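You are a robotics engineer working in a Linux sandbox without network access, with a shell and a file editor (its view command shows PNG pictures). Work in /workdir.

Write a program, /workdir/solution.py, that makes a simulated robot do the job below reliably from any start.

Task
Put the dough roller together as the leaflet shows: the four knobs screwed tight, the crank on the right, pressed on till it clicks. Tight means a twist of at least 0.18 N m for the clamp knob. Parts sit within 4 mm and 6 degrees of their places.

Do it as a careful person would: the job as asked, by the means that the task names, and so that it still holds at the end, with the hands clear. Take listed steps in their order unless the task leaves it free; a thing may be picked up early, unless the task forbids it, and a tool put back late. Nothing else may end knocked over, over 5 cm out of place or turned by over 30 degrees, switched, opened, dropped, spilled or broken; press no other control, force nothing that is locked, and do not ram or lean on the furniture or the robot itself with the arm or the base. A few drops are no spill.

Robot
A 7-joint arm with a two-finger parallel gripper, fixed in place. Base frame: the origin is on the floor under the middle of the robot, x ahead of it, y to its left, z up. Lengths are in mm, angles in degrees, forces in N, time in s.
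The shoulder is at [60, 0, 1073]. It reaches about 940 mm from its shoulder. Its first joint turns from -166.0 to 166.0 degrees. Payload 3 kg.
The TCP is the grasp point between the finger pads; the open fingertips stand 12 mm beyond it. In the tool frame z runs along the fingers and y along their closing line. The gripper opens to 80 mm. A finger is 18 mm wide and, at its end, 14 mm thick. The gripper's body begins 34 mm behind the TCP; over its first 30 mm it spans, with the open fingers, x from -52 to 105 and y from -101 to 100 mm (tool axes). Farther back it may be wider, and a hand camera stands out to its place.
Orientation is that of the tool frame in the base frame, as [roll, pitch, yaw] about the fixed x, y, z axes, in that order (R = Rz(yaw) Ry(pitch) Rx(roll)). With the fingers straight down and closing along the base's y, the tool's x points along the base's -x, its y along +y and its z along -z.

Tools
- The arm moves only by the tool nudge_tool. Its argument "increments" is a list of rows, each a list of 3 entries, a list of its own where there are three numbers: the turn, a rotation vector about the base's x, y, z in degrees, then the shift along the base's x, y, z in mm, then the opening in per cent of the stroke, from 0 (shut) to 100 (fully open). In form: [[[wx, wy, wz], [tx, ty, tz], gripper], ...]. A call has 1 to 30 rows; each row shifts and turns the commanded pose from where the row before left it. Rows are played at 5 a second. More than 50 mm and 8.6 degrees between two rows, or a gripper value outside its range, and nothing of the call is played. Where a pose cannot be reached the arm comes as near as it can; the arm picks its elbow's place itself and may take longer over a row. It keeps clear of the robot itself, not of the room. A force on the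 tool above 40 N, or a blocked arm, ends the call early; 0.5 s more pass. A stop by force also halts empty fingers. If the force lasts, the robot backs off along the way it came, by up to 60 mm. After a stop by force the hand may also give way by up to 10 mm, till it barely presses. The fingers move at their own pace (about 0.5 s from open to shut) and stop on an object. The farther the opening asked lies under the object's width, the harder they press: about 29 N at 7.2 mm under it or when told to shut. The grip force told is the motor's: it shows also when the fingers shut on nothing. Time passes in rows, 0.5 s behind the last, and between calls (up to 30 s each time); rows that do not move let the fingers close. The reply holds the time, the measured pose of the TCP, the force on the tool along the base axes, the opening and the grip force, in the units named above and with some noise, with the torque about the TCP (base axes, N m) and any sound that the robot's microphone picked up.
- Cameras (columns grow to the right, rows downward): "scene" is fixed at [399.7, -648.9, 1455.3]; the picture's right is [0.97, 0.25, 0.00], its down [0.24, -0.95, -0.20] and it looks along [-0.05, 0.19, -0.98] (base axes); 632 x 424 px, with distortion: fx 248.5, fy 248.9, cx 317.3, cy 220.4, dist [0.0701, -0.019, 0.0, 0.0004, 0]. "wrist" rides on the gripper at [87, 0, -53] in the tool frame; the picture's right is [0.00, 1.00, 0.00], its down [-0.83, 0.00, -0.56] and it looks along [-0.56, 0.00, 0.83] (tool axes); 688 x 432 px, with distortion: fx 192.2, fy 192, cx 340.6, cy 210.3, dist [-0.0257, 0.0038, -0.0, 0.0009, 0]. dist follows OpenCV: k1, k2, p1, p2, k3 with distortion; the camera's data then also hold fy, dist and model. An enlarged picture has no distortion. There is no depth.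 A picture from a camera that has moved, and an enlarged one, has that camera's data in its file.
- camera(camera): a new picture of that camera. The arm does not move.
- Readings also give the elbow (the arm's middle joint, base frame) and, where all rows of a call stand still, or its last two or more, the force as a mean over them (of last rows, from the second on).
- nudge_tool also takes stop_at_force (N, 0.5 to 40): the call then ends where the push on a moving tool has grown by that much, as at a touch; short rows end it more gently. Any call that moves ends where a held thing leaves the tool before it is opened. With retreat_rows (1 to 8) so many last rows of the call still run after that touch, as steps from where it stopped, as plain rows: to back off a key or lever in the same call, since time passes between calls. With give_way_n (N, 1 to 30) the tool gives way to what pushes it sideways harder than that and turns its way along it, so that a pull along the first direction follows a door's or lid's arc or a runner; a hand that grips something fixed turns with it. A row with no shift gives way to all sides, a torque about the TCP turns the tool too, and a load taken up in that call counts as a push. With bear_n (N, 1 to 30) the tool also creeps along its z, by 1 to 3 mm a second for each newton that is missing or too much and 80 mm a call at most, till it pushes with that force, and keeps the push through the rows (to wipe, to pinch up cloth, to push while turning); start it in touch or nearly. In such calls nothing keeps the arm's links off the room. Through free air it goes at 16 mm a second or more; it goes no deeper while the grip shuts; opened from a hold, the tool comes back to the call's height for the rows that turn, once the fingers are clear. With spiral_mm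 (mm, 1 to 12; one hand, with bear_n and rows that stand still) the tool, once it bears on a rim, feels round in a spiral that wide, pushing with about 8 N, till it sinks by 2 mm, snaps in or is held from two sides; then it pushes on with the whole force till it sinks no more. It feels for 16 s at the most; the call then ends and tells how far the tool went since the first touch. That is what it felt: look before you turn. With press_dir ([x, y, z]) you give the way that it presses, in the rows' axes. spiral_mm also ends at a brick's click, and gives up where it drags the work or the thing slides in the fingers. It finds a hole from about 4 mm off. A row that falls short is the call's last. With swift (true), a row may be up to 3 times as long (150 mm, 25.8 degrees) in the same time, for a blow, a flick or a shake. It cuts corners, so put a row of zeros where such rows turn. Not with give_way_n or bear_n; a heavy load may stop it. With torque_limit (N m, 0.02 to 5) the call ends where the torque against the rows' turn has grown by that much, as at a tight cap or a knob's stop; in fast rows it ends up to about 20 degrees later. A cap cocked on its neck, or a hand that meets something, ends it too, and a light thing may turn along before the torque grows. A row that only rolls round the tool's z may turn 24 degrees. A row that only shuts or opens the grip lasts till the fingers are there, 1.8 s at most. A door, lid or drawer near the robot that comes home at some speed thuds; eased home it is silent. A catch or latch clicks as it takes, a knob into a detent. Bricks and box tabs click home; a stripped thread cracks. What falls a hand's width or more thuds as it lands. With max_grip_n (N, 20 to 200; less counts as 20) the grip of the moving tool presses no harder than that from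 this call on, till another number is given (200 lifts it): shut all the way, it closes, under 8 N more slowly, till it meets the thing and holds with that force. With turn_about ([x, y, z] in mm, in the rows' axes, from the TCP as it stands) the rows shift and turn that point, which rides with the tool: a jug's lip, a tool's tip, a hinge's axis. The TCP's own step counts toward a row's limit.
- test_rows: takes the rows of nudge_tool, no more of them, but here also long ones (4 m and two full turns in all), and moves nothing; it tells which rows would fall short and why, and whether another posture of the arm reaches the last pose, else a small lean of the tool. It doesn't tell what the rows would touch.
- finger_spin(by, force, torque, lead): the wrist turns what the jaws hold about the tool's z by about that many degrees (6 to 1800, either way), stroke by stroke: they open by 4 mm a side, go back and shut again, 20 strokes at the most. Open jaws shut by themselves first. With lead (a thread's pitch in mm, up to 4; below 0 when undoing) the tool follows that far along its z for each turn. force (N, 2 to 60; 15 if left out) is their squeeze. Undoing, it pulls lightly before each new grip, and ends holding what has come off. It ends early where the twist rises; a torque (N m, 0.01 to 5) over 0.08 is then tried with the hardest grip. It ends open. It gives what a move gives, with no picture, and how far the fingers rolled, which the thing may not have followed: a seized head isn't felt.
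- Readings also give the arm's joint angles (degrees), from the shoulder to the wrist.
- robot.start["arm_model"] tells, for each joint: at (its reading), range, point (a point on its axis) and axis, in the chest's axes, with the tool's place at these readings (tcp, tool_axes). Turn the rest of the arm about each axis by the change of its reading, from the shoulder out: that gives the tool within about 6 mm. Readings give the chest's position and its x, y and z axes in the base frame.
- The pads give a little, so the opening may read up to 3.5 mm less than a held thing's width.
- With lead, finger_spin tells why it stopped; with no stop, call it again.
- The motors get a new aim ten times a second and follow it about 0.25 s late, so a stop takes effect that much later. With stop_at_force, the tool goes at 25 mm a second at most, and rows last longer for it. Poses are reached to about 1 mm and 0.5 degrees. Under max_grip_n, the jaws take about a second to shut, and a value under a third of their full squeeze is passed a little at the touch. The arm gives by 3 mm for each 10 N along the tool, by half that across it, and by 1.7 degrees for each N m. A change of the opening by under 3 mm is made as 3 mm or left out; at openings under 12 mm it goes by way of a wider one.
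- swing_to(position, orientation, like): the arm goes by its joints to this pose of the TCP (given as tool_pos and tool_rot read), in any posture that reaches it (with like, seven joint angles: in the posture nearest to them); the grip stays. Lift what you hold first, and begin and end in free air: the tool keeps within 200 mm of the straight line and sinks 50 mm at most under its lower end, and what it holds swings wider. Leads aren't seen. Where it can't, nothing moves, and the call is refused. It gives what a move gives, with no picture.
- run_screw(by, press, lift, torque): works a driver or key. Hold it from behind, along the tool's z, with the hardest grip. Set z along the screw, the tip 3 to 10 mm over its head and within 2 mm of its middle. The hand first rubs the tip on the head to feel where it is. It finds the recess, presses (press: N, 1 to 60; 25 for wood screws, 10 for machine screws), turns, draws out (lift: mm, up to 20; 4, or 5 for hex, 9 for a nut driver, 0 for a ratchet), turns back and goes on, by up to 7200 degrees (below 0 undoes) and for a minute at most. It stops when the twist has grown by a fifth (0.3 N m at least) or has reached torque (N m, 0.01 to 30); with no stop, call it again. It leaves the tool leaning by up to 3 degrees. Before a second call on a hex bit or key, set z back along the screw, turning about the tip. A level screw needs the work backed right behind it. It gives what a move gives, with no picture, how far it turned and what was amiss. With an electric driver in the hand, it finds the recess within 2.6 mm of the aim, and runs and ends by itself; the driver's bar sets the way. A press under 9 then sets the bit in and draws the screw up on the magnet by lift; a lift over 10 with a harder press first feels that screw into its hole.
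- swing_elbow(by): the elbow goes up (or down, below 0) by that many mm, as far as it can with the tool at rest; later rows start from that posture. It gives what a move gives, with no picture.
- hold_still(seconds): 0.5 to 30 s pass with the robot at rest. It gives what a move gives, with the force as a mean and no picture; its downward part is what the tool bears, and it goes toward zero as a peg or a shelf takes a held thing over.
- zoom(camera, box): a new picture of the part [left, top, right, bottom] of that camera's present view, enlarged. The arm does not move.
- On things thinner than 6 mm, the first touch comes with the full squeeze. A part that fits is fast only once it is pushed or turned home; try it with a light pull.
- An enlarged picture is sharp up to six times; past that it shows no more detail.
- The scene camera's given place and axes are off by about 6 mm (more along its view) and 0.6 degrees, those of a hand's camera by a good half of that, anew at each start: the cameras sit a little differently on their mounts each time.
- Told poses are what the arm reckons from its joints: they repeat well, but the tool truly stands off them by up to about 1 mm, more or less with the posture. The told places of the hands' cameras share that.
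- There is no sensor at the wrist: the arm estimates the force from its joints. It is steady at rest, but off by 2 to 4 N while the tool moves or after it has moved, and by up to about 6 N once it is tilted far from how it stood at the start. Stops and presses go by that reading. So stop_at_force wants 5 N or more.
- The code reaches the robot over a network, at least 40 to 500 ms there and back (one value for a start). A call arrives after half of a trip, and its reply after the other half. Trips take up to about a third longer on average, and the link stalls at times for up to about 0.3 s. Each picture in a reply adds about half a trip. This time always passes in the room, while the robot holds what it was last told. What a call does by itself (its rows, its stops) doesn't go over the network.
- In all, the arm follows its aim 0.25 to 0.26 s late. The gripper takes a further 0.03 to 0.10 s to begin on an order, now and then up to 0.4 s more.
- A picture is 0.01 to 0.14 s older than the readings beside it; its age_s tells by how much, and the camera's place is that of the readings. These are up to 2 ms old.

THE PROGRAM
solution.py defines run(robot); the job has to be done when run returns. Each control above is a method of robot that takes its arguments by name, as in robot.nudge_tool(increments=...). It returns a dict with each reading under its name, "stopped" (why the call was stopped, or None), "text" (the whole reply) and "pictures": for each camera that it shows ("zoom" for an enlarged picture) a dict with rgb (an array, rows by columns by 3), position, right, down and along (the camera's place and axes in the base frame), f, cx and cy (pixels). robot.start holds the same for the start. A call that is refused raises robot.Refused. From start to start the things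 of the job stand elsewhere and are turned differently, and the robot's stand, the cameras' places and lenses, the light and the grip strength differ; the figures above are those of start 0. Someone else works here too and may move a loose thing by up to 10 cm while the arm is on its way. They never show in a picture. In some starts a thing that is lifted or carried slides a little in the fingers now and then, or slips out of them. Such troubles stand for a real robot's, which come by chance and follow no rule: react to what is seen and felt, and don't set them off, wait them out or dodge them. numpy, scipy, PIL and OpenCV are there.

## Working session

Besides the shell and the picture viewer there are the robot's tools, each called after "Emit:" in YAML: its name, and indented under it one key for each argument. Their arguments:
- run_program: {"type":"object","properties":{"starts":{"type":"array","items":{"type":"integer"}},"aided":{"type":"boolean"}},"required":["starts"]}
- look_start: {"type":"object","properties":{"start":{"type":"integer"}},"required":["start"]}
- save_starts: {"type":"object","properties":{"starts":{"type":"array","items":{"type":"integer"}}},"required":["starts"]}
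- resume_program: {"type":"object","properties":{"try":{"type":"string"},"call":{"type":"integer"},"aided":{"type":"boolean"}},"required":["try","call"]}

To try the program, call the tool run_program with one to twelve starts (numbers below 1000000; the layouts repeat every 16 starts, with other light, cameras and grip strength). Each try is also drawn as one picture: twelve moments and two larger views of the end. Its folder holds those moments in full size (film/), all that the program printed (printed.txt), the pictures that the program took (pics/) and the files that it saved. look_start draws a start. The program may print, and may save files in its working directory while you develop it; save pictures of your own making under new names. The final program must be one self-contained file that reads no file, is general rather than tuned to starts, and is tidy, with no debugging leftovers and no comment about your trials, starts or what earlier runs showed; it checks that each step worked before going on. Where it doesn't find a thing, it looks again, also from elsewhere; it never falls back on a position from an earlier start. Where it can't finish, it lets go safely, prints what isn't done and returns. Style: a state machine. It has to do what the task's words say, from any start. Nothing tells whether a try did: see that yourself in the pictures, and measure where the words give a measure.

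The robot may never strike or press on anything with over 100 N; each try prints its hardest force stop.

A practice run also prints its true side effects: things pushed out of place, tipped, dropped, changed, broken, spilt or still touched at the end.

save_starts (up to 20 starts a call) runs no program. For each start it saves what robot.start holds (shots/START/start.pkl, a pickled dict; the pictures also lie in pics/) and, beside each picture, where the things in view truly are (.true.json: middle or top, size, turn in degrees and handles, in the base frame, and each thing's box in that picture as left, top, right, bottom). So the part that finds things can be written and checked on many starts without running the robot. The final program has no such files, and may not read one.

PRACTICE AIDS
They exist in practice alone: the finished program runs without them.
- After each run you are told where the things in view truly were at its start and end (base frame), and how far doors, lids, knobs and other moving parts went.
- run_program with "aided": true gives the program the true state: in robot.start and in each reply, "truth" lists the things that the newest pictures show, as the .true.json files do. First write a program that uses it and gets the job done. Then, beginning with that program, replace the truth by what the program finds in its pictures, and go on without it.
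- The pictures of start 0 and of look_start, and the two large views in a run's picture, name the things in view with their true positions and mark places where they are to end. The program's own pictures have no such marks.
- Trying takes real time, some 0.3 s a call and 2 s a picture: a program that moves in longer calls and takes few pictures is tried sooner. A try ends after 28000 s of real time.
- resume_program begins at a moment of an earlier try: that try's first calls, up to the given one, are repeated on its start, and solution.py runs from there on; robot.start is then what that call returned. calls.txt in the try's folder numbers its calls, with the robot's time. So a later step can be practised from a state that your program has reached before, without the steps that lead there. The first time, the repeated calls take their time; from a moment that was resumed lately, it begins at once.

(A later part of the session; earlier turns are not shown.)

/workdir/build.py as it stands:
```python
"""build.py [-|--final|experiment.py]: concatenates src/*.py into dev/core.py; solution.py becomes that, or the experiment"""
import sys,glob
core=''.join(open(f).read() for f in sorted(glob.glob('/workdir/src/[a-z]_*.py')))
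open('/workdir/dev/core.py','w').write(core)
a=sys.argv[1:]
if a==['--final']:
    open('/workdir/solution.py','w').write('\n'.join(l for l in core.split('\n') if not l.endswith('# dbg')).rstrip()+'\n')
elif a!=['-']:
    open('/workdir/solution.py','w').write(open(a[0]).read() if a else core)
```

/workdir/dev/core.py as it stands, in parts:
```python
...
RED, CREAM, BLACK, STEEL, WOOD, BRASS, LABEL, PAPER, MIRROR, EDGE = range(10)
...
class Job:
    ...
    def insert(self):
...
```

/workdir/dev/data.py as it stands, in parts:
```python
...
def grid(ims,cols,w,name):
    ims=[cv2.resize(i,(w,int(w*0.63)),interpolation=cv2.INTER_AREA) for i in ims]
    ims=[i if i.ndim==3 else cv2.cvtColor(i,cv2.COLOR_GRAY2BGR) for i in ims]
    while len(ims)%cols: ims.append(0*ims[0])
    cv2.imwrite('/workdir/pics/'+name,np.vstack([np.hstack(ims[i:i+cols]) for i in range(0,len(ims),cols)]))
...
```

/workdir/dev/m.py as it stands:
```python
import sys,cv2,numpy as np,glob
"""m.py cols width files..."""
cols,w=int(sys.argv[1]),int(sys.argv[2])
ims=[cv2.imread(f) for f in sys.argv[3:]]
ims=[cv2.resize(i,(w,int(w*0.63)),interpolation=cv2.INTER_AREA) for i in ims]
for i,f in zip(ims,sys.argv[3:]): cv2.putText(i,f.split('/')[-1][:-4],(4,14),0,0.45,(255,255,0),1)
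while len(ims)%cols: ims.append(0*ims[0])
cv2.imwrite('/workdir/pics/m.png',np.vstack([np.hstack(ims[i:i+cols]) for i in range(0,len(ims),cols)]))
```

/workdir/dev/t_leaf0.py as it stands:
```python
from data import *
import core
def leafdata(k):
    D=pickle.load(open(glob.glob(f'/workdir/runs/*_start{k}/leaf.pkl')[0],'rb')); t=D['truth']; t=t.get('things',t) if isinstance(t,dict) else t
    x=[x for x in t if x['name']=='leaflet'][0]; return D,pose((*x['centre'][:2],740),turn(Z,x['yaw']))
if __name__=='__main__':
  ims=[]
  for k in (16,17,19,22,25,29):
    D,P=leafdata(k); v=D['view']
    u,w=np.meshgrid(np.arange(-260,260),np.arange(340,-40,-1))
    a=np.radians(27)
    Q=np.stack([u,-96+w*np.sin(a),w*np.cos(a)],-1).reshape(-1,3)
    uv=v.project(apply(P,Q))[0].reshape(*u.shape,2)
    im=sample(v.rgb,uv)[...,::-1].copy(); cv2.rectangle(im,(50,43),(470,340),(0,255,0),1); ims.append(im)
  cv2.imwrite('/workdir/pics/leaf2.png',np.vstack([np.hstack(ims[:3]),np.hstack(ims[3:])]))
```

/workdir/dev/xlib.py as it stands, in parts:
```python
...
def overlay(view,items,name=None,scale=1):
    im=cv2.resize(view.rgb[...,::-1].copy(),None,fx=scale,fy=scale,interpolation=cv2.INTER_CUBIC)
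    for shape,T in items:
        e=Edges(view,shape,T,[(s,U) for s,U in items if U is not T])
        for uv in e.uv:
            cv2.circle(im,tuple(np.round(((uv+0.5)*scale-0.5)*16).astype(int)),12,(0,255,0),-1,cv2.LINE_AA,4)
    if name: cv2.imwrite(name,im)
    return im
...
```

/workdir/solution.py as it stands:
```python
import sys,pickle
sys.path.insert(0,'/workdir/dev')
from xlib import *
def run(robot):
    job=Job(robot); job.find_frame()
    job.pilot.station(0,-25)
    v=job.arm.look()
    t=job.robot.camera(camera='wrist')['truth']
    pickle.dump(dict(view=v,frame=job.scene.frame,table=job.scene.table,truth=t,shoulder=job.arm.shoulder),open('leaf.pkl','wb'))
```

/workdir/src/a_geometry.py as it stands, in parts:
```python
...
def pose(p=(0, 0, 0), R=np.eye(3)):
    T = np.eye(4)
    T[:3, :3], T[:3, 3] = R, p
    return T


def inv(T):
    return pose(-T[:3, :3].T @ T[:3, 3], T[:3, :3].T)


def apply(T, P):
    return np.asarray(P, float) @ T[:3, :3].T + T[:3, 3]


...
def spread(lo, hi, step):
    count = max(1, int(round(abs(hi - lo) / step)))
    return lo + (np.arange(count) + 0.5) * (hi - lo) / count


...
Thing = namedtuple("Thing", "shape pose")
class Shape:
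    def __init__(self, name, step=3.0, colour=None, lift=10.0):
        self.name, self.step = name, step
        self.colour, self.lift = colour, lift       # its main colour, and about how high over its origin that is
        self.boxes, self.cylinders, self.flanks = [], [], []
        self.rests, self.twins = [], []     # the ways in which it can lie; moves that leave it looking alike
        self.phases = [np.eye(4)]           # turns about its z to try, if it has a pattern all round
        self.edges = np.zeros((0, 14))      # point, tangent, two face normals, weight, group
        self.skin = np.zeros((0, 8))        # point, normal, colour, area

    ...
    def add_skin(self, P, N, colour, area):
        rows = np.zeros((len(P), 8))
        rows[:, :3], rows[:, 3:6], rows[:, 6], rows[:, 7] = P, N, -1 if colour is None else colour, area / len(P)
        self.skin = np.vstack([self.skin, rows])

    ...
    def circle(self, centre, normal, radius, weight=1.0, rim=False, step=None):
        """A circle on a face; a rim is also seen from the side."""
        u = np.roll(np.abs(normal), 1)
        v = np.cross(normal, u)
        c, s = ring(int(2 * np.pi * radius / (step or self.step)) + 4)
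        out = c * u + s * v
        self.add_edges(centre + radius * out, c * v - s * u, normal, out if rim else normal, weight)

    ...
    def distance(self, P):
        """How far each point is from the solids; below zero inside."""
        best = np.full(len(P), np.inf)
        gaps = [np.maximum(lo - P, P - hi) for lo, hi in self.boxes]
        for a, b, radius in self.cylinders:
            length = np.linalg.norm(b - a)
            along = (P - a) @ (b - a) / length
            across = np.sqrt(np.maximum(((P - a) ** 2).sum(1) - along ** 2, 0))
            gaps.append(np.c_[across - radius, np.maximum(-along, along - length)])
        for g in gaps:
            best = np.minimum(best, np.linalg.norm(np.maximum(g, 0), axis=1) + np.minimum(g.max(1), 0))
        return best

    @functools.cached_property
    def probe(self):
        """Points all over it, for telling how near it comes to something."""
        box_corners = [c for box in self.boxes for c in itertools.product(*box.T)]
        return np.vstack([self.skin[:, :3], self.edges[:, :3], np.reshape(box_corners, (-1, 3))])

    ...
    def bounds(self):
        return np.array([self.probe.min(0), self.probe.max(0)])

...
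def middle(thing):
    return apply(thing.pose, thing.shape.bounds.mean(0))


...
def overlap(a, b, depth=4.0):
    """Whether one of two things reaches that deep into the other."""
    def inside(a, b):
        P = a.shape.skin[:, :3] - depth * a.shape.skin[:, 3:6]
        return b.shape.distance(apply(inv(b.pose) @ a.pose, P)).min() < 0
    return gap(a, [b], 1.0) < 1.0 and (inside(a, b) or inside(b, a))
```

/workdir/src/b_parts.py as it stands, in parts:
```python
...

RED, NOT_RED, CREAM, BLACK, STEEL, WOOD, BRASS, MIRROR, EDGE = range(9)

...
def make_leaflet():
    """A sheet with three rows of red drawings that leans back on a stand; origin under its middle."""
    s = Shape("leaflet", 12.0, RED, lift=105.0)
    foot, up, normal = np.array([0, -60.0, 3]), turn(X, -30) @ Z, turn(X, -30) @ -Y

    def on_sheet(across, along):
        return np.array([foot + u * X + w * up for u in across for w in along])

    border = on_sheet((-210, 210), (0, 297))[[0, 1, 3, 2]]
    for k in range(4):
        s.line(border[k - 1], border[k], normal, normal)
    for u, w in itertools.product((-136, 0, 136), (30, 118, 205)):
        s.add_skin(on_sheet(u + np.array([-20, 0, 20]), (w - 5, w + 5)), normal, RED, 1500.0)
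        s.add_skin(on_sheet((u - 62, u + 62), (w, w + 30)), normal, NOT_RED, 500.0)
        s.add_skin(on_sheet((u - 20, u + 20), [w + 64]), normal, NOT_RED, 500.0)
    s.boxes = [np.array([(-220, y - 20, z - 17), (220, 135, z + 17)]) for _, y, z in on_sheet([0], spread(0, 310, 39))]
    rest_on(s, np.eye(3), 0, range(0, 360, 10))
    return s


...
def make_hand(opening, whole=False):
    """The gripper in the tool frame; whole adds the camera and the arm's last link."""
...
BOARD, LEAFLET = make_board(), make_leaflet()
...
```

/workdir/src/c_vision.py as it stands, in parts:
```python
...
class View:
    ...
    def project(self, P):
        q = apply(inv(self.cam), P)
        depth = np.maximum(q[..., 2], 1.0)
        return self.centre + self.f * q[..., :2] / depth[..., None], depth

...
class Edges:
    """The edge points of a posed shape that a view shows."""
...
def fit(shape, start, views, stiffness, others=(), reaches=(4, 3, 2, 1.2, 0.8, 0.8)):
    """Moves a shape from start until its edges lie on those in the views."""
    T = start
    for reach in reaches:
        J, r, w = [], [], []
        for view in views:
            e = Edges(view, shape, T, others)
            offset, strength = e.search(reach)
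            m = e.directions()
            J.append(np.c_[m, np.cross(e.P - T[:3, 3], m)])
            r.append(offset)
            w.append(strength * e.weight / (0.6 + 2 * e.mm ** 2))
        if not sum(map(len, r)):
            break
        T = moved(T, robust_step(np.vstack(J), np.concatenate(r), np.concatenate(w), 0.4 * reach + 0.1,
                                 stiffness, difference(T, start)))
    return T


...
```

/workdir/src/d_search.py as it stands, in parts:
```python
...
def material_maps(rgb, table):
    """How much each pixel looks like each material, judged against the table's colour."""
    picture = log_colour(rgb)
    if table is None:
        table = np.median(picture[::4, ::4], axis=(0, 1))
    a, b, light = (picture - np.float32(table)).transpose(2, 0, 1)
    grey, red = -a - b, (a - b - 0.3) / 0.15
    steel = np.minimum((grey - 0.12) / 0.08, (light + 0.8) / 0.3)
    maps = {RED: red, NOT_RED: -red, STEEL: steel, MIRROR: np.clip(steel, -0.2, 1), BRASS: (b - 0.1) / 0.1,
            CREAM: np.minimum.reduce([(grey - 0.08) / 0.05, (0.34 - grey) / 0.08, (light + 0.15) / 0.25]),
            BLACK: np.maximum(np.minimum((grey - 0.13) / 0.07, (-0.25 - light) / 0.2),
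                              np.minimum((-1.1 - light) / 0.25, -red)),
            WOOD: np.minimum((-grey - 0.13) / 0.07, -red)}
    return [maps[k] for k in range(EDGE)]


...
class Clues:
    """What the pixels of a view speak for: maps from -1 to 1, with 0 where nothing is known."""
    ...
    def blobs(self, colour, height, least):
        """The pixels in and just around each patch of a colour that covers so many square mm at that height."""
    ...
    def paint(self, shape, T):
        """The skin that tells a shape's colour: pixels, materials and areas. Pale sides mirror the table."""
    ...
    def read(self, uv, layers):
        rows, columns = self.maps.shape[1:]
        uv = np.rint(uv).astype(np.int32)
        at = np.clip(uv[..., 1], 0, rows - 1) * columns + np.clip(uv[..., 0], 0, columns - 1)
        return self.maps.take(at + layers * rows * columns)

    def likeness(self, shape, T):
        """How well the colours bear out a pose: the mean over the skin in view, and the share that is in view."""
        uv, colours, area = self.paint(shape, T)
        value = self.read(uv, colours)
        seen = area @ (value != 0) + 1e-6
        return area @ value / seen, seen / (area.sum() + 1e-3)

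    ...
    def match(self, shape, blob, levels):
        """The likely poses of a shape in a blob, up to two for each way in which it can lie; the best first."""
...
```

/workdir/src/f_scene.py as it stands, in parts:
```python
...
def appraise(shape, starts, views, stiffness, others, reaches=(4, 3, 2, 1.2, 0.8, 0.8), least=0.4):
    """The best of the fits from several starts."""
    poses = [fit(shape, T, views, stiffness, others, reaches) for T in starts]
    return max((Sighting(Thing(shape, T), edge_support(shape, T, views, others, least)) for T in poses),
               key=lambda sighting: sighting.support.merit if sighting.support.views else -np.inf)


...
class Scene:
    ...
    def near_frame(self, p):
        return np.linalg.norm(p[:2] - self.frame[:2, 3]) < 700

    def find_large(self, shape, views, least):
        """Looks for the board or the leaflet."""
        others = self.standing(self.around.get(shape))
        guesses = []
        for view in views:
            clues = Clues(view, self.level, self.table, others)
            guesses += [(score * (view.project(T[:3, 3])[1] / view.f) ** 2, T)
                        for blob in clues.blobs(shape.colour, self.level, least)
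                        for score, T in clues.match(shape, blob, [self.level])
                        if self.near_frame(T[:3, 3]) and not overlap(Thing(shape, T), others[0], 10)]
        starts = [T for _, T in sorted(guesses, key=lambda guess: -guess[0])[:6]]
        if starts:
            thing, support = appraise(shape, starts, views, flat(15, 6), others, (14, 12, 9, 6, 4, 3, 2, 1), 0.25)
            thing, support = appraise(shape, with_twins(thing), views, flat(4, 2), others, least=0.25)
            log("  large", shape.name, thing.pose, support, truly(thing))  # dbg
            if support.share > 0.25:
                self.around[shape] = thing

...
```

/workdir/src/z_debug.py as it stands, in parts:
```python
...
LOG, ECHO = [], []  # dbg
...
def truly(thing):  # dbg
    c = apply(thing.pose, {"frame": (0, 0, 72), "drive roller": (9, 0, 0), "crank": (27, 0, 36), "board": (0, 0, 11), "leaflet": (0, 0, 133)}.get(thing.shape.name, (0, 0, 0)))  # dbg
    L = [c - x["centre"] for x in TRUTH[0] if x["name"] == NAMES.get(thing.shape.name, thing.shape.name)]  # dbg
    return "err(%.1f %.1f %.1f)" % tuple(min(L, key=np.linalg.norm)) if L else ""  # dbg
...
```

```bash
cd /workdir && cat > dev/ed.py <<'E'
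def sub(f,a,b,n=1):
    f='/workdir/src/'+f if '/' not in f else f
    s=open(f).read(); assert s.count(a)>=1,(f,a)
    if n==1: assert s.count(a)==1,(f,a,s.count(a))
    open(f,'w').write(s.replace(a,b))
def between(f,a,b,new):
    """replaces from the start of a up to the start of b"""
    f='/workdir/src/'+f; s=open(f).read(); i=s.index(a); j=s.index(b,i+1) if b else len(s)
    open(f,'w').write(s[:i]+new+s[j:])
E
python3 - <<'E'
import sys; sys.path.insert(0,'/workdir/dev')
from ed import *
sub('a_geometry.py','''    def __init__(self, name, step=3.0, colour=None, lift=10.0):
        self.name, self.step = name, step
''','''    def __init__(self, name, step=3.0, colour=None, lift=10.0, berth=0.0):
        self.name, self.step, self.berth = name, step, berth        # berth: how far to keep off its solids
''')
sub('a_geometry.py','''        return best

    @functools''','''        return best - self.berth

    @functools''')
sub('a_geometry.py','np.array([self.probe.min(0), self.probe.max(0)])','np.array([self.probe.min(0) - self.berth, self.probe.max(0) + self.berth])')
sub('b_parts.py','RED, lift=105.0)','RED, lift=105.0, berth=35.0)')
sub('b_parts.py','''    s.boxes = [np.array([(-220, y - 20, z - 17), (220, 135, z + 17)]) for _, y, z in on_sheet([0], spread(0, 310, 39))]
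''','''    s.boxes = [np.array([(-209, y + 11, z - 16), (209, 120, z + 16)]) for _, y, z in on_sheet([0], spread(0, 297, 37))]
''')
sub('c_vision.py','''    T = start
    for reach in reaches:
        J, r, w = [], [], []
        for view in views:
            e = Edges(view, shape, T, others)''','''    T = start
    if len(shape.phases) > 1:
        spin = np.r_[0, 0, 0, 0.1 * T[:3, 2]]
        stiffness = np.linalg.inv(np.linalg.inv(stiffness) + np.outer(spin, spin))
    for reach in reaches:
        J, r, w = [], [], []
        for view in views:
            e = Edges(view, shape, T, others)''')
sub('f_scene.py','poses = [fit(shape, T, views, stiffness, others, reaches) for T in starts]','poses = [fit(shape, T @ phase, views, stiffness, others, reaches) for T in starts for phase in shape.phases]')
sub('f_scene.py','''            guesses += [(score * (view.project(T[:3, 3])[1] / view.f) ** 2, T)
                        for blob in clues.blobs(shape.colour, self.level, least)
                        for score, T in clues.match(shape, blob, [self.level])
                        if self.near_frame(T[:3, 3]) and not overlap(Thing(shape, T), others[0], 10)]''','''            guesses += [(score * (view.project(T[:3, 3] + shape.lift * Z)[1] / view.f) ** 2, T)
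                        for blob in clues.blobs(shape.colour, self.level + shape.lift, least)
                        for score, T in clues.match(shape, blob, [self.level])
                        if self.near_frame(T[:3, 3]) and not overlap(Thing(shape, T), others[0], 10)]''')
sub('z_debug.py','"leaflet": (0, 0, 133)','"leaflet": (0, 36, 133)')
E
python3 build.py - && cat > dev/t_leaf.py <<'E'
from t_leaf0 import *
ims=[]
for k in (16,17,19,22,25,29):
    D,P=leafdata(k); v=D['view']; sc=Scene(D['frame'],D['table']); t=time.time()
    v.cover=[Thing(make_hand(80),v.tool)]
    sc.find_large(LEAFLET,[v],250)
    th=sc.around.get(LEAFLET)
    print(k,'%.1f'%(time.time()-t),LOG[-1], th and (apply(inv(P),apply(th.pose,(0,36,0))), Clues(v,740,D['table']).likeness(*th)))
    ims.append(overlay(v,[th] if th else []))
grid(ims,3,520,'leaf3.png')
E
cd dev && python3 t_leaf.py
```

```text
16 0.6   large leaflet [906.5 -473.5 747.6 | 0.0 -0.0 -135.1] s0.47/m23/n1  (array([-140.61,  -12.09,    7.57]), (np.float64(0.21192903037954292), np.float64(0.9999997265671031)))
17 0.7   large leaflet [-87.6 807.3 740.8 | -0.0 0.0 -3.3] s0.32/m-132/n1  (array([-128.57,   -0.24,    0.8 ]), (np.float64(0.2782908574402052), np.float64(0.9999997542614976)))
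19 0.6   large leaflet [937.4 204.8 744.7 | -0.0 -0.0 -83.4] s0.42/m-30/n1  (array([-141.57,   -8.05,    4.65]), (np.float64(0.23845924700260476), np.float64(0.9999997062756381)))
22 0.5   large leaflet [886.5 -485.6 736.5 | -0.0 -0.0 -141.7] s0.47/m15/n1  (array([-134.96,    6.14,   -3.52]), (np.float64(0.26802229122995475), np.float64(0.9999996902440971)))
25 0.7   large leaflet [690.2 -616.5 745.7 | 0.0 -0.0 -129.8] s0.45/m-5/n1  (array([-137.65,   -8.68,    5.7 ]), (np.float64(0.23180658640044893), np.float64(0.9999997614568139)))
29 0.4   large leaflet [166.2 902.1 741.1 | -0.0 -0.0 -114.8] s0.14/m-273/n1  None
```

```bash
cd /workdir/dev && cat > /tmp/l.py <<'E'
import sys; sys.path.insert(0,'/workdir/dev')
from t_leaf0 import *
ims=[]
for k in (16,25,29):
    D,P=leafdata(k); v=D['view']; c=Clues(v,740,D['table']); T=P@pose((0,-36,0))
    im=overlay(v,[(LEAFLET,T)])
    uv,col,a=c.paint(LEAFLET,T)
    m=cv2.cvtColor(np.uint8(127+127*c.maps[RED]),cv2.COLOR_GRAY2BGR)
    for p,q in zip(uv,col): cv2.circle(m,tuple(p.round().astype(int)),1,(0,0,255) if q==RED else (255,0,0),-1)
    print(k,c.likeness(LEAFLET,T),[len(b) for b in c.blobs(RED,845,250)])
    ims+=[im,m]
grid(ims,2,688,'leaf3.png')
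E
python3 /tmp/l.py
```

```text
16 (np.float64(0.3350419825685635), np.float64(0.9999997301796932)) [1094, 448, 1041, 142, 349, 219, 121, 47, 343, 168, 37, 27]
25 (np.float64(0.41745360111763796), np.float64(0.9999997107193007)) [867, 566, 222, 383, 618, 221, 135, 77, 368, 185, 86, 90, 26, 380, 729, 37]
29 (np.float64(0.40547515573881554), np.float64(0.9999997614060108)) [756, 1198, 459, 161, 228, 308, 333, 28, 21]
```

View /workdir/pics/leaf3.png

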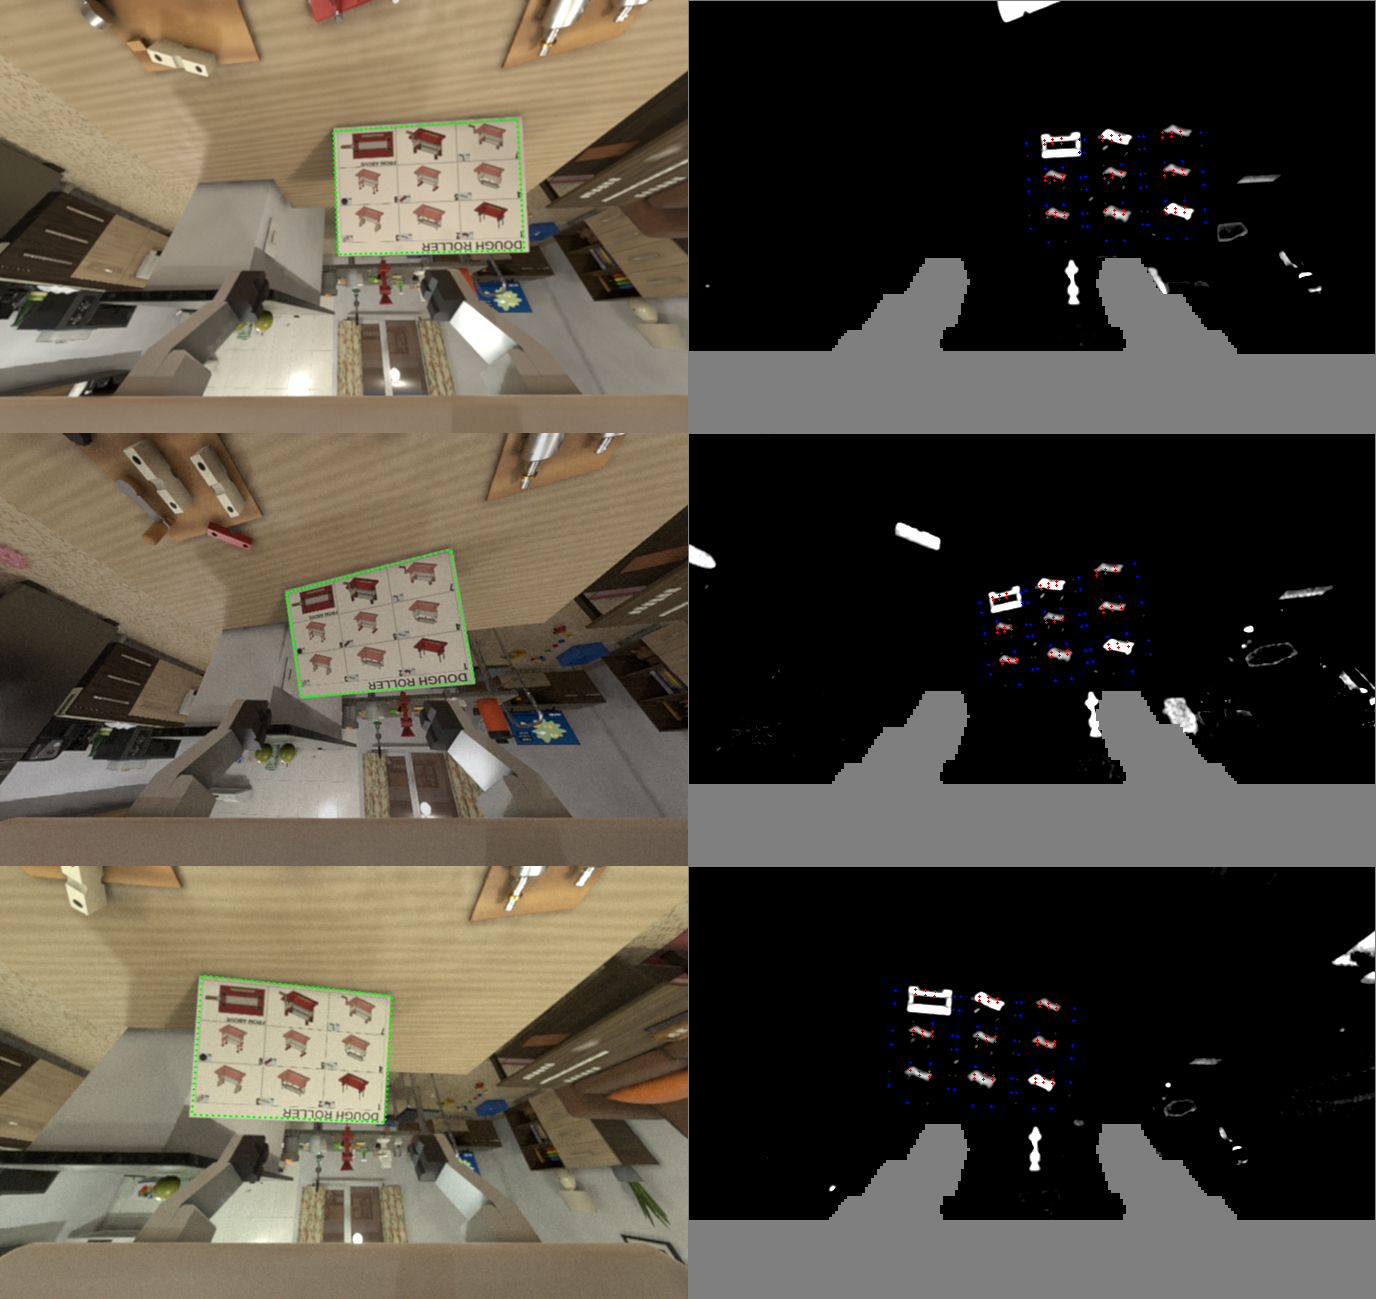

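```bash
cd /workdir && python3 - <<'E'
import sys; sys.path.insert(0,'/workdir/dev')
from ed import *
sub('b_parts.py','RED, NOT_RED, CREAM, BLACK, STEEL, WOOD, BRASS, MIRROR, EDGE = range(9)','RED, PINK, NOT_RED, CREAM, BLACK, STEEL, WOOD, BRASS, MIRROR, EDGE = range(10)')
sub('b_parts.py','RED, lift=105.0,','RED, lift=27.0,')
between('b_parts.py','    for u, w in itertools.product((-136','        s.add_skin(on_sheet((u - 62','''    for u, w in itertools.product((-136, 0, 136), (27, 115, 203)):
        drawing = on_sheet(u + np.array([-16, 0, 16]), (w - 4, w + 4))
        s.add_skin(drawing, normal, RED if (u, w) == (0, 27) else PINK, 1500.0)
''')
sub('b_parts.py','origin under its middle."""\n    s = Shape("leaflet"','origin under its lowest row."""\n    s = Shape("leaflet"')
sub('b_parts.py','np.array([0, -60.0, 3])','np.array([0, -14.0, 3])')
sub('b_parts.py','(209, 120, z + 16)','(209, 166, z + 16)')
sub('d_search.py','maps = {RED: red, NOT_RED: -red, STEEL: steel, MIRROR: np.clip(steel, -0.2, 1), BRASS: (b - 0.1) / 0.1,','maps = {RED: red, PINK: red + 1, NOT_RED: -red,\n            STEEL: steel, MIRROR: np.clip(steel, -0.2, 1), BRASS: (b - 0.1) / 0.1,')
sub('z_debug.py','"leaflet": (0, 36, 133)','"leaflet": (0, 82, 133)')
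sub('/workdir/dev/t_leaf.py','(0,36,0)','(0,82,0)')
sub('/workdir/dev/t_leaf.py','250','500')
E
python3 build.py - && cd dev && python3 t_leaf.py
```

```text
16 0.5   large leaflet [777.3 -540.3 747.6 | 0.0 -0.0 -135.7] s0.82/m374/n1  (array([ -1.11, -10.23,   7.58]), (np.float64(0.8469181435769555), np.float64(0.9999997432082252)))
17 0.6   large leaflet [45.4 755.0 740.8 | 0.0 -0.0 -2.3] s0.74/m290/n1  (array([ 5.73, -1.87,  0.8 ]), (np.float64(0.8482434403309163), np.float64(0.9999997563497954)))
19 0.5   large leaflet [908.3 60.1 744.6 | -0.0 -0.0 -83.2] s0.80/m347/n1  (array([-1.45, -6.17,  4.65]), (np.float64(0.8488712638922253), np.float64(0.9999997064380155)))
22 0.4   large leaflet [745.9 -535.9 736.5 | 0.0 0.0 -141.2] s0.72/m268/n1  (array([ 5.74,  2.77, -3.52]), (np.float64(0.8137871830084492), np.float64(0.9999997417710614)))
25 0.6   large leaflet [566.6 -693.3 745.7 | 0.0 -0.0 -129.7] s0.83/m379/n1  (array([  0.3 , -10.45,   5.71]), (np.float64(0.8433195099490882), np.float64(0.9999997240899796)))
29 0.4   large leaflet [106.6 845.8 741.1 | -0.0 -0.0 -2.9] s0.68/m235/n1  (array([ 4.74, -1.1 ,  1.15]), (np.float64(0.8310240210371905), np.float64(0.9999997629315118)))
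```

```bash
cd /workdir && python3 dev/m.py 2 688 runs/021_start21/s047_check.jpg runs/021_start21/s048_check.jpg && grep -n "slipped" -B12 runs/021_start16/log.txt | grep -v "shot\|route" | cut -c1-170 | head -70
```

```text
583-  seen crank [246.4 -762.5 759.5 | 89.8 2.1 149.1] s0.74/m203/n2 0.93 err(0.7 0.2 -0.3)
586-  grasp 1.89 [56.0 7.0 42.4 | 90.0 0.0 0.0] 56.30 76.30
587-STATE pick 1359.00 cpu 105 wall 2230
589-  last look s0.76/m116/n1 (1.19 0.68) err(0.7 0.2 -0.3)
591-  strayed (0.34 0.52 -0.48) 0.18
592-  gripped (-0.09 -0.28 0.04) 57.50 of 56.30
593-STATE lift 1373.80 cpu 106 wall 2240
594:SETBACK the crank has slipped out of the fingers
--
612-  last look s0.84/m156/n1 (0.97 0.44) err(1.1 1.3 -0.7)
614-  strayed (0.23 0.20 -0.11) 0.35
615-  gripped (-0.54 -0.28 0.22) 18.80 of 20
616-STATE lift 1403.50 cpu 111 wall 2269
617-STATE carry 1406.40 cpu 111 wall 2272
618-  in hand s0.88/m146/n1 s0.88/m147/n1 moved (0.49 0.30 -0.64 -0.37 -0.36 0.10) w 18.80 err(0.7 0.5 0.6)
620-  insertion 0.66 [103.0 0.0 74.5 | 90.0 15.0 90.0] 0
622-  HEARD heard: thud
623:SETBACK the crank has slipped out of the fingers
--
641-  last look s0.68/m82/n1 (0.87 0.74) err(0.6 0.6 -0.3)
643-  strayed (0.43 -0.29 -0.03) 0.34
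644-  gripped (0.39 -0.18 -0.36) 57.50 of 56.30
645-STATE lift 1439.30 cpu 118 wall 2302
646-STATE carry 1442.20 cpu 118 wall 2306
647-  in hand s0.77/m115/n1 s0.77/m116/n1 moved (0.15 0.74 -1.51 0.43 0.38 0.62) w 57.50 err(0.2 -0.5 0.3)
649-  insertion 0.20 [103.0 0.0 74.5 | 90.0 15.0 90.0] 0
651-  HEARD heard: thud
652:SETBACK the crank has slipped out of the fingers
```

View /workdir/pics/m.png

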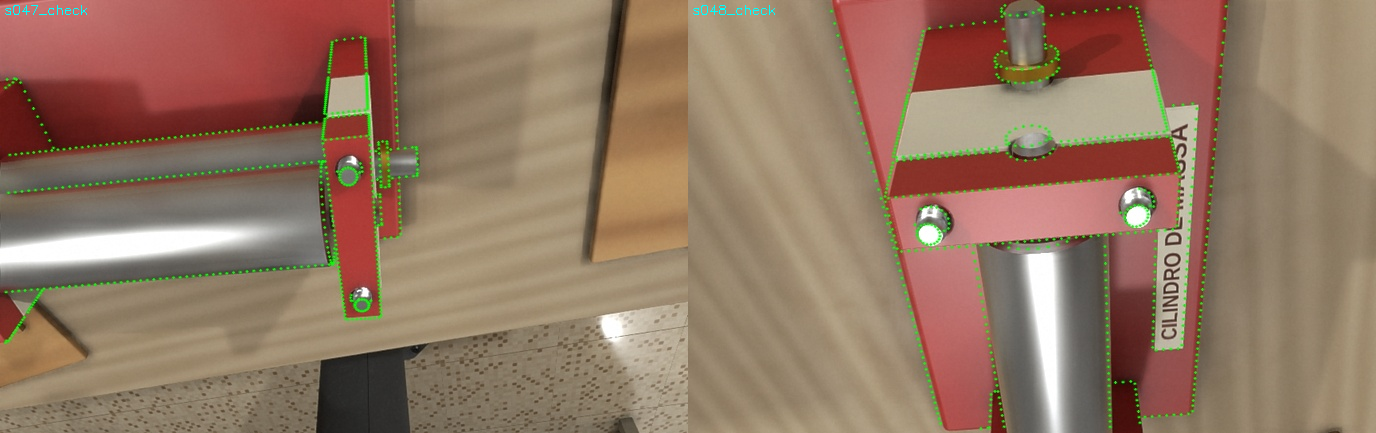

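```bash
cd /workdir && sed -n '583,700p' runs/021_start16/log.txt | grep -v "shot" | cut -c1-170; grep -c "SETBACK" runs/021_start16/log.txt; grep "SETBACK\|HEARD" runs/021_start16/log.txt | sort | uniq -c
```

```text
  seen crank [246.4 -762.5 759.5 | 89.8 2.1 149.1] s0.74/m203/n2 0.93 err(0.7 0.2 -0.3)
  grasp 1.89 [56.0 7.0 42.4 | 90.0 0.0 0.0] 56.30 76.30
STATE pick 1359.00 cpu 105 wall 2230
  route up 0.00 down 0.00 to [217.8 -696.3 829.6 | 179.8 2.1 149.1]
  last look s0.76/m116/n1 (1.19 0.68) err(0.7 0.2 -0.3)
  strayed (0.34 0.52 -0.48) 0.18
  gripped (-0.09 -0.28 0.04) 57.50 of 56.30
STATE lift 1373.80 cpu 106 wall 2240
SETBACK the crank has slipped out of the fingers
STATE recover 1376.50 cpu 106 wall 2244
STATE next_step 1376.50 cpu 106 wall 2244
STATE search 1376.50 cpu 106 wall 2244
  route up 0.00 down 0.00 to [337.3 -692.2 963.8 | -180.0 -25.0 -165.8]
  route up 0.00 down 0.00 to [182.6 -731.3 977.8 | -180.0 15.0 -165.8]
  seen crank [251.4 -762.4 760.2 | 89.9 3.5 148.2] s0.74/m220/n2 0.91 err(1.4 1.4 -0.4)
STATE choose 1382.20 cpu 109 wall 2252
  route up 0.00 down 0.00 to [234.1 -720.6 908.2 | 180.0 15.0 -165.4]
  route up 0.00 down 0.00 to [330.1 -695.6 881.7 | 180.0 -25.0 -165.4]
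  seen crank [251.2 -762.5 759.5 | 90.1 2.4 148.3] s0.81/m270/n2 0.95 err(1.1 1.3 -0.7)
  grasp 2.41 [56.0 6.0 40.0 | 90.0 90.0 0.0] 20 27
STATE pick 1391.20 cpu 111 wall 2260
  route up 0.00 down 0.00 to [222.1 -697.3 828.0 | -177.6 -0.1 -121.7]
  last look s0.84/m156/n1 (0.97 0.44) err(1.1 1.3 -0.7)
  strayed (0.23 0.20 -0.11) 0.35
  gripped (-0.54 -0.28 0.22) 18.80 of 20
STATE lift 1403.50 cpu 111 wall 2269
STATE carry 1406.40 cpu 111 wall 2272
  in hand s0.88/m146/n1 s0.88/m147/n1 moved (0.49 0.30 -0.64 -0.37 -0.36 0.10) w 18.80 err(0.7 0.5 0.6)
  insertion 0.66 [103.0 0.0 74.5 | 90.0 15.0 90.0] 0
  route up 111.63 down 130.00 to [618.1 -493.2 804.7 | -164.6 -0.4 146.0]
  HEARD heard: thud
SETBACK the crank has slipped out of the fingers
STATE recover 1409.00 cpu 112 wall 2276
STATE next_step 1409.00 cpu 112 wall 2276
STATE search 1409.00 cpu 112 wall 2276
  route up 0.00 down 0.00 to [255.9 -700.9 984.6 | -180.0 -5.0 -120.5]
  route up 0.00 down 0.00 to [232.4 -660.2 977.6 | -180.0 15.0 104.5]
  seen crank [110.6 -701.1 751.4 | 89.7 -5.8 73.6] s0.69/m181/n2 0.92 err(0.7 0.4 -0.7)
STATE choose 1416.40 cpu 114 wall 2283
  route up 0.00 down 0.00 to [151.3 -672.2 903.9 | 180.0 15.0 97.6]
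  route up 0.00 down 0.00 to [138.7 -686.1 903.9 | -180.0 15.0 -172.4]
  seen crank [110.5 -701.1 751.8 | 90.4 -6.6 73.7] s0.78/m264/n2 0.94 err(0.6 0.6 -0.3)
  grasp 2.01 [56.0 7.0 42.4 | -90.0 0.0 -180.0] 56.30 76.30
STATE pick 1425.00 cpu 118 wall 2293
  route up 0.00 down 0.00 to [165.0 -667.7 829.5 | 179.6 6.6 -106.3]
  last look s0.68/m82/n1 (0.87 0.74) err(0.6 0.6 -0.3)
  strayed (0.43 -0.29 -0.03) 0.34
  gripped (0.39 -0.18 -0.36) 57.50 of 56.30
STATE lift 1439.30 cpu 118 wall 2302
STATE carry 1442.20 cpu 118 wall 2306
  in hand s0.77/m115/n1 s0.77/m116/n1 moved (0.15 0.74 -1.51 0.43 0.38 0.62) w 57.50 err(0.2 -0.5 0.3)
  insertion 0.20 [103.0 0.0 74.5 | 90.0 15.0 90.0] 0
  route up 111.36 down 130.00 to [619.9 -493.5 806.0 | 179.4 -14.6 -123.4]
  HEARD heard: thud
SETBACK the crank has slipped out of the fingers
STATE recover 1445.00 cpu 119 wall 2310
STATE next_step 1445.00 cpu 119 wall 2310
STATE search 1445.00 cpu 119 wall 2310
  route up 0.00 down 0.00 to [91.7 -691.9 981.4 | 180.0 15.0 -172.4]
  route up 0.00 down 0.00 to [249.8 -670.7 967.4 | 180.0 -25.0 -172.4]
  seen crank [60.2 -703.6 751.8 | 89.2 2.7 44.3] s0.70/m197/n2 0.88 err(1.7 0.5 0.0)
STATE choose 1451.20 cpu 122 wall 2318
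  route up 0.00 down 0.00 to [94.9 -700.5 900.6 | 180.0 15.0 138.5]
  route up 0.00 down 0.00 to [94.5 -719.2 900.6 | -180.0 15.0 -131.5]
  seen crank [60.2 -703.9 751.3 | 89.5 2.0 44.3] s0.73/m213/n2 0.89 err(1.7 0.2 -0.4)
  grasp 2.38 [56.0 7.0 42.4 | -90.0 0.0 -180.0] 56.30 63.30
STATE pick 1461.30 cpu 124 wall 2328
  route up 0.00 down 0.00 to [131.3 -693.0 821.6 | -179.5 -2.0 -135.7]
  last look s0.71/m95/n1 (1.05 0.38) err(1.7 0.2 -0.4)
  strayed (0.10 0.54 0.19) 0.17
  gripped (-0.43 0.61 -0.21) 57.50 of 56.30
STATE lift 1473.90 cpu 124 wall 2336
STATE carry 1476.80 cpu 124 wall 2339
  in hand s0.76/m109/n1 s0.76/m110/n1 moved (0.95 0.19 -0.44 -0.55 -0.42 -0.23) w 57.50 err(0.0 0.3 0.8)
  insertion 0.22 [103.0 0.0 74.5 | 90.0 15.0 90.0] 0
  route up 119.32 down 130.00 to [620.7 -492.6 806.5 | -179.4 -15.4 -124.3]
STATE align 1484.90 cpu 125 wall 2350
  in hand s0.74/m102/n1 s0.74/m103/n1 moved (0.07 -0.13 -0.13 0.03 0.12 -0.20) w 57.50 err(0.1 0.4 0.7)
  frame s0.68/m41/n1 (-0.24 0.66 0.02)
STATE insert 1485.90 cpu 126 wall 2353
  strayed (-0.18 0.05 -0.28) 0.31
  entered -7.87 (-1.50 0.00 -0.20) None
STATE click_on 1491.20 cpu 126 wall 2359
  push 2.52 (-0.40 0.20 -1.70) None False
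  HEARD heard: snap
  push -1.86 (-2.30 1.60 0.30) None True
STATE release 1494.00 cpu 126 wall 2367
STATE check 1497.50 cpu 126 wall 2371
  route up 80.00 down 18.04 to [629.0 -433.2 931.0 | -180.0 -25.0 -134.2]
  route up 0.00 down 0.00 to [559.7 -504.4 957.5 | -180.0 15.0 -134.2]
  examined crank s0.47/m9/n2 (-1.75 0.21 -0.43) 1.25 err(2.4 2.3 0.9)
STATE next_step 1504.30 cpu 128 wall 2379
STATE final_check 1504.30 cpu 128 wall 2379
  route up 0.00 down 0.00 to [510.7 -519.0 1062.9 | -180.0 -10.0 130.9]
11
      1   HEARD heard: snap
      2   HEARD heard: thud
      3 SETBACK the crank has slipped out of the fingers
      8 SETBACK the knob didn't catch the thread
```

```bash
cd /workdir && python3 dev/m.py 2 688 $(ls runs/021_start16/s*check.jpg | tail -2) $(ls runs/021_start21/s*check.jpg | tail -2)
```

```text
(no output)
```

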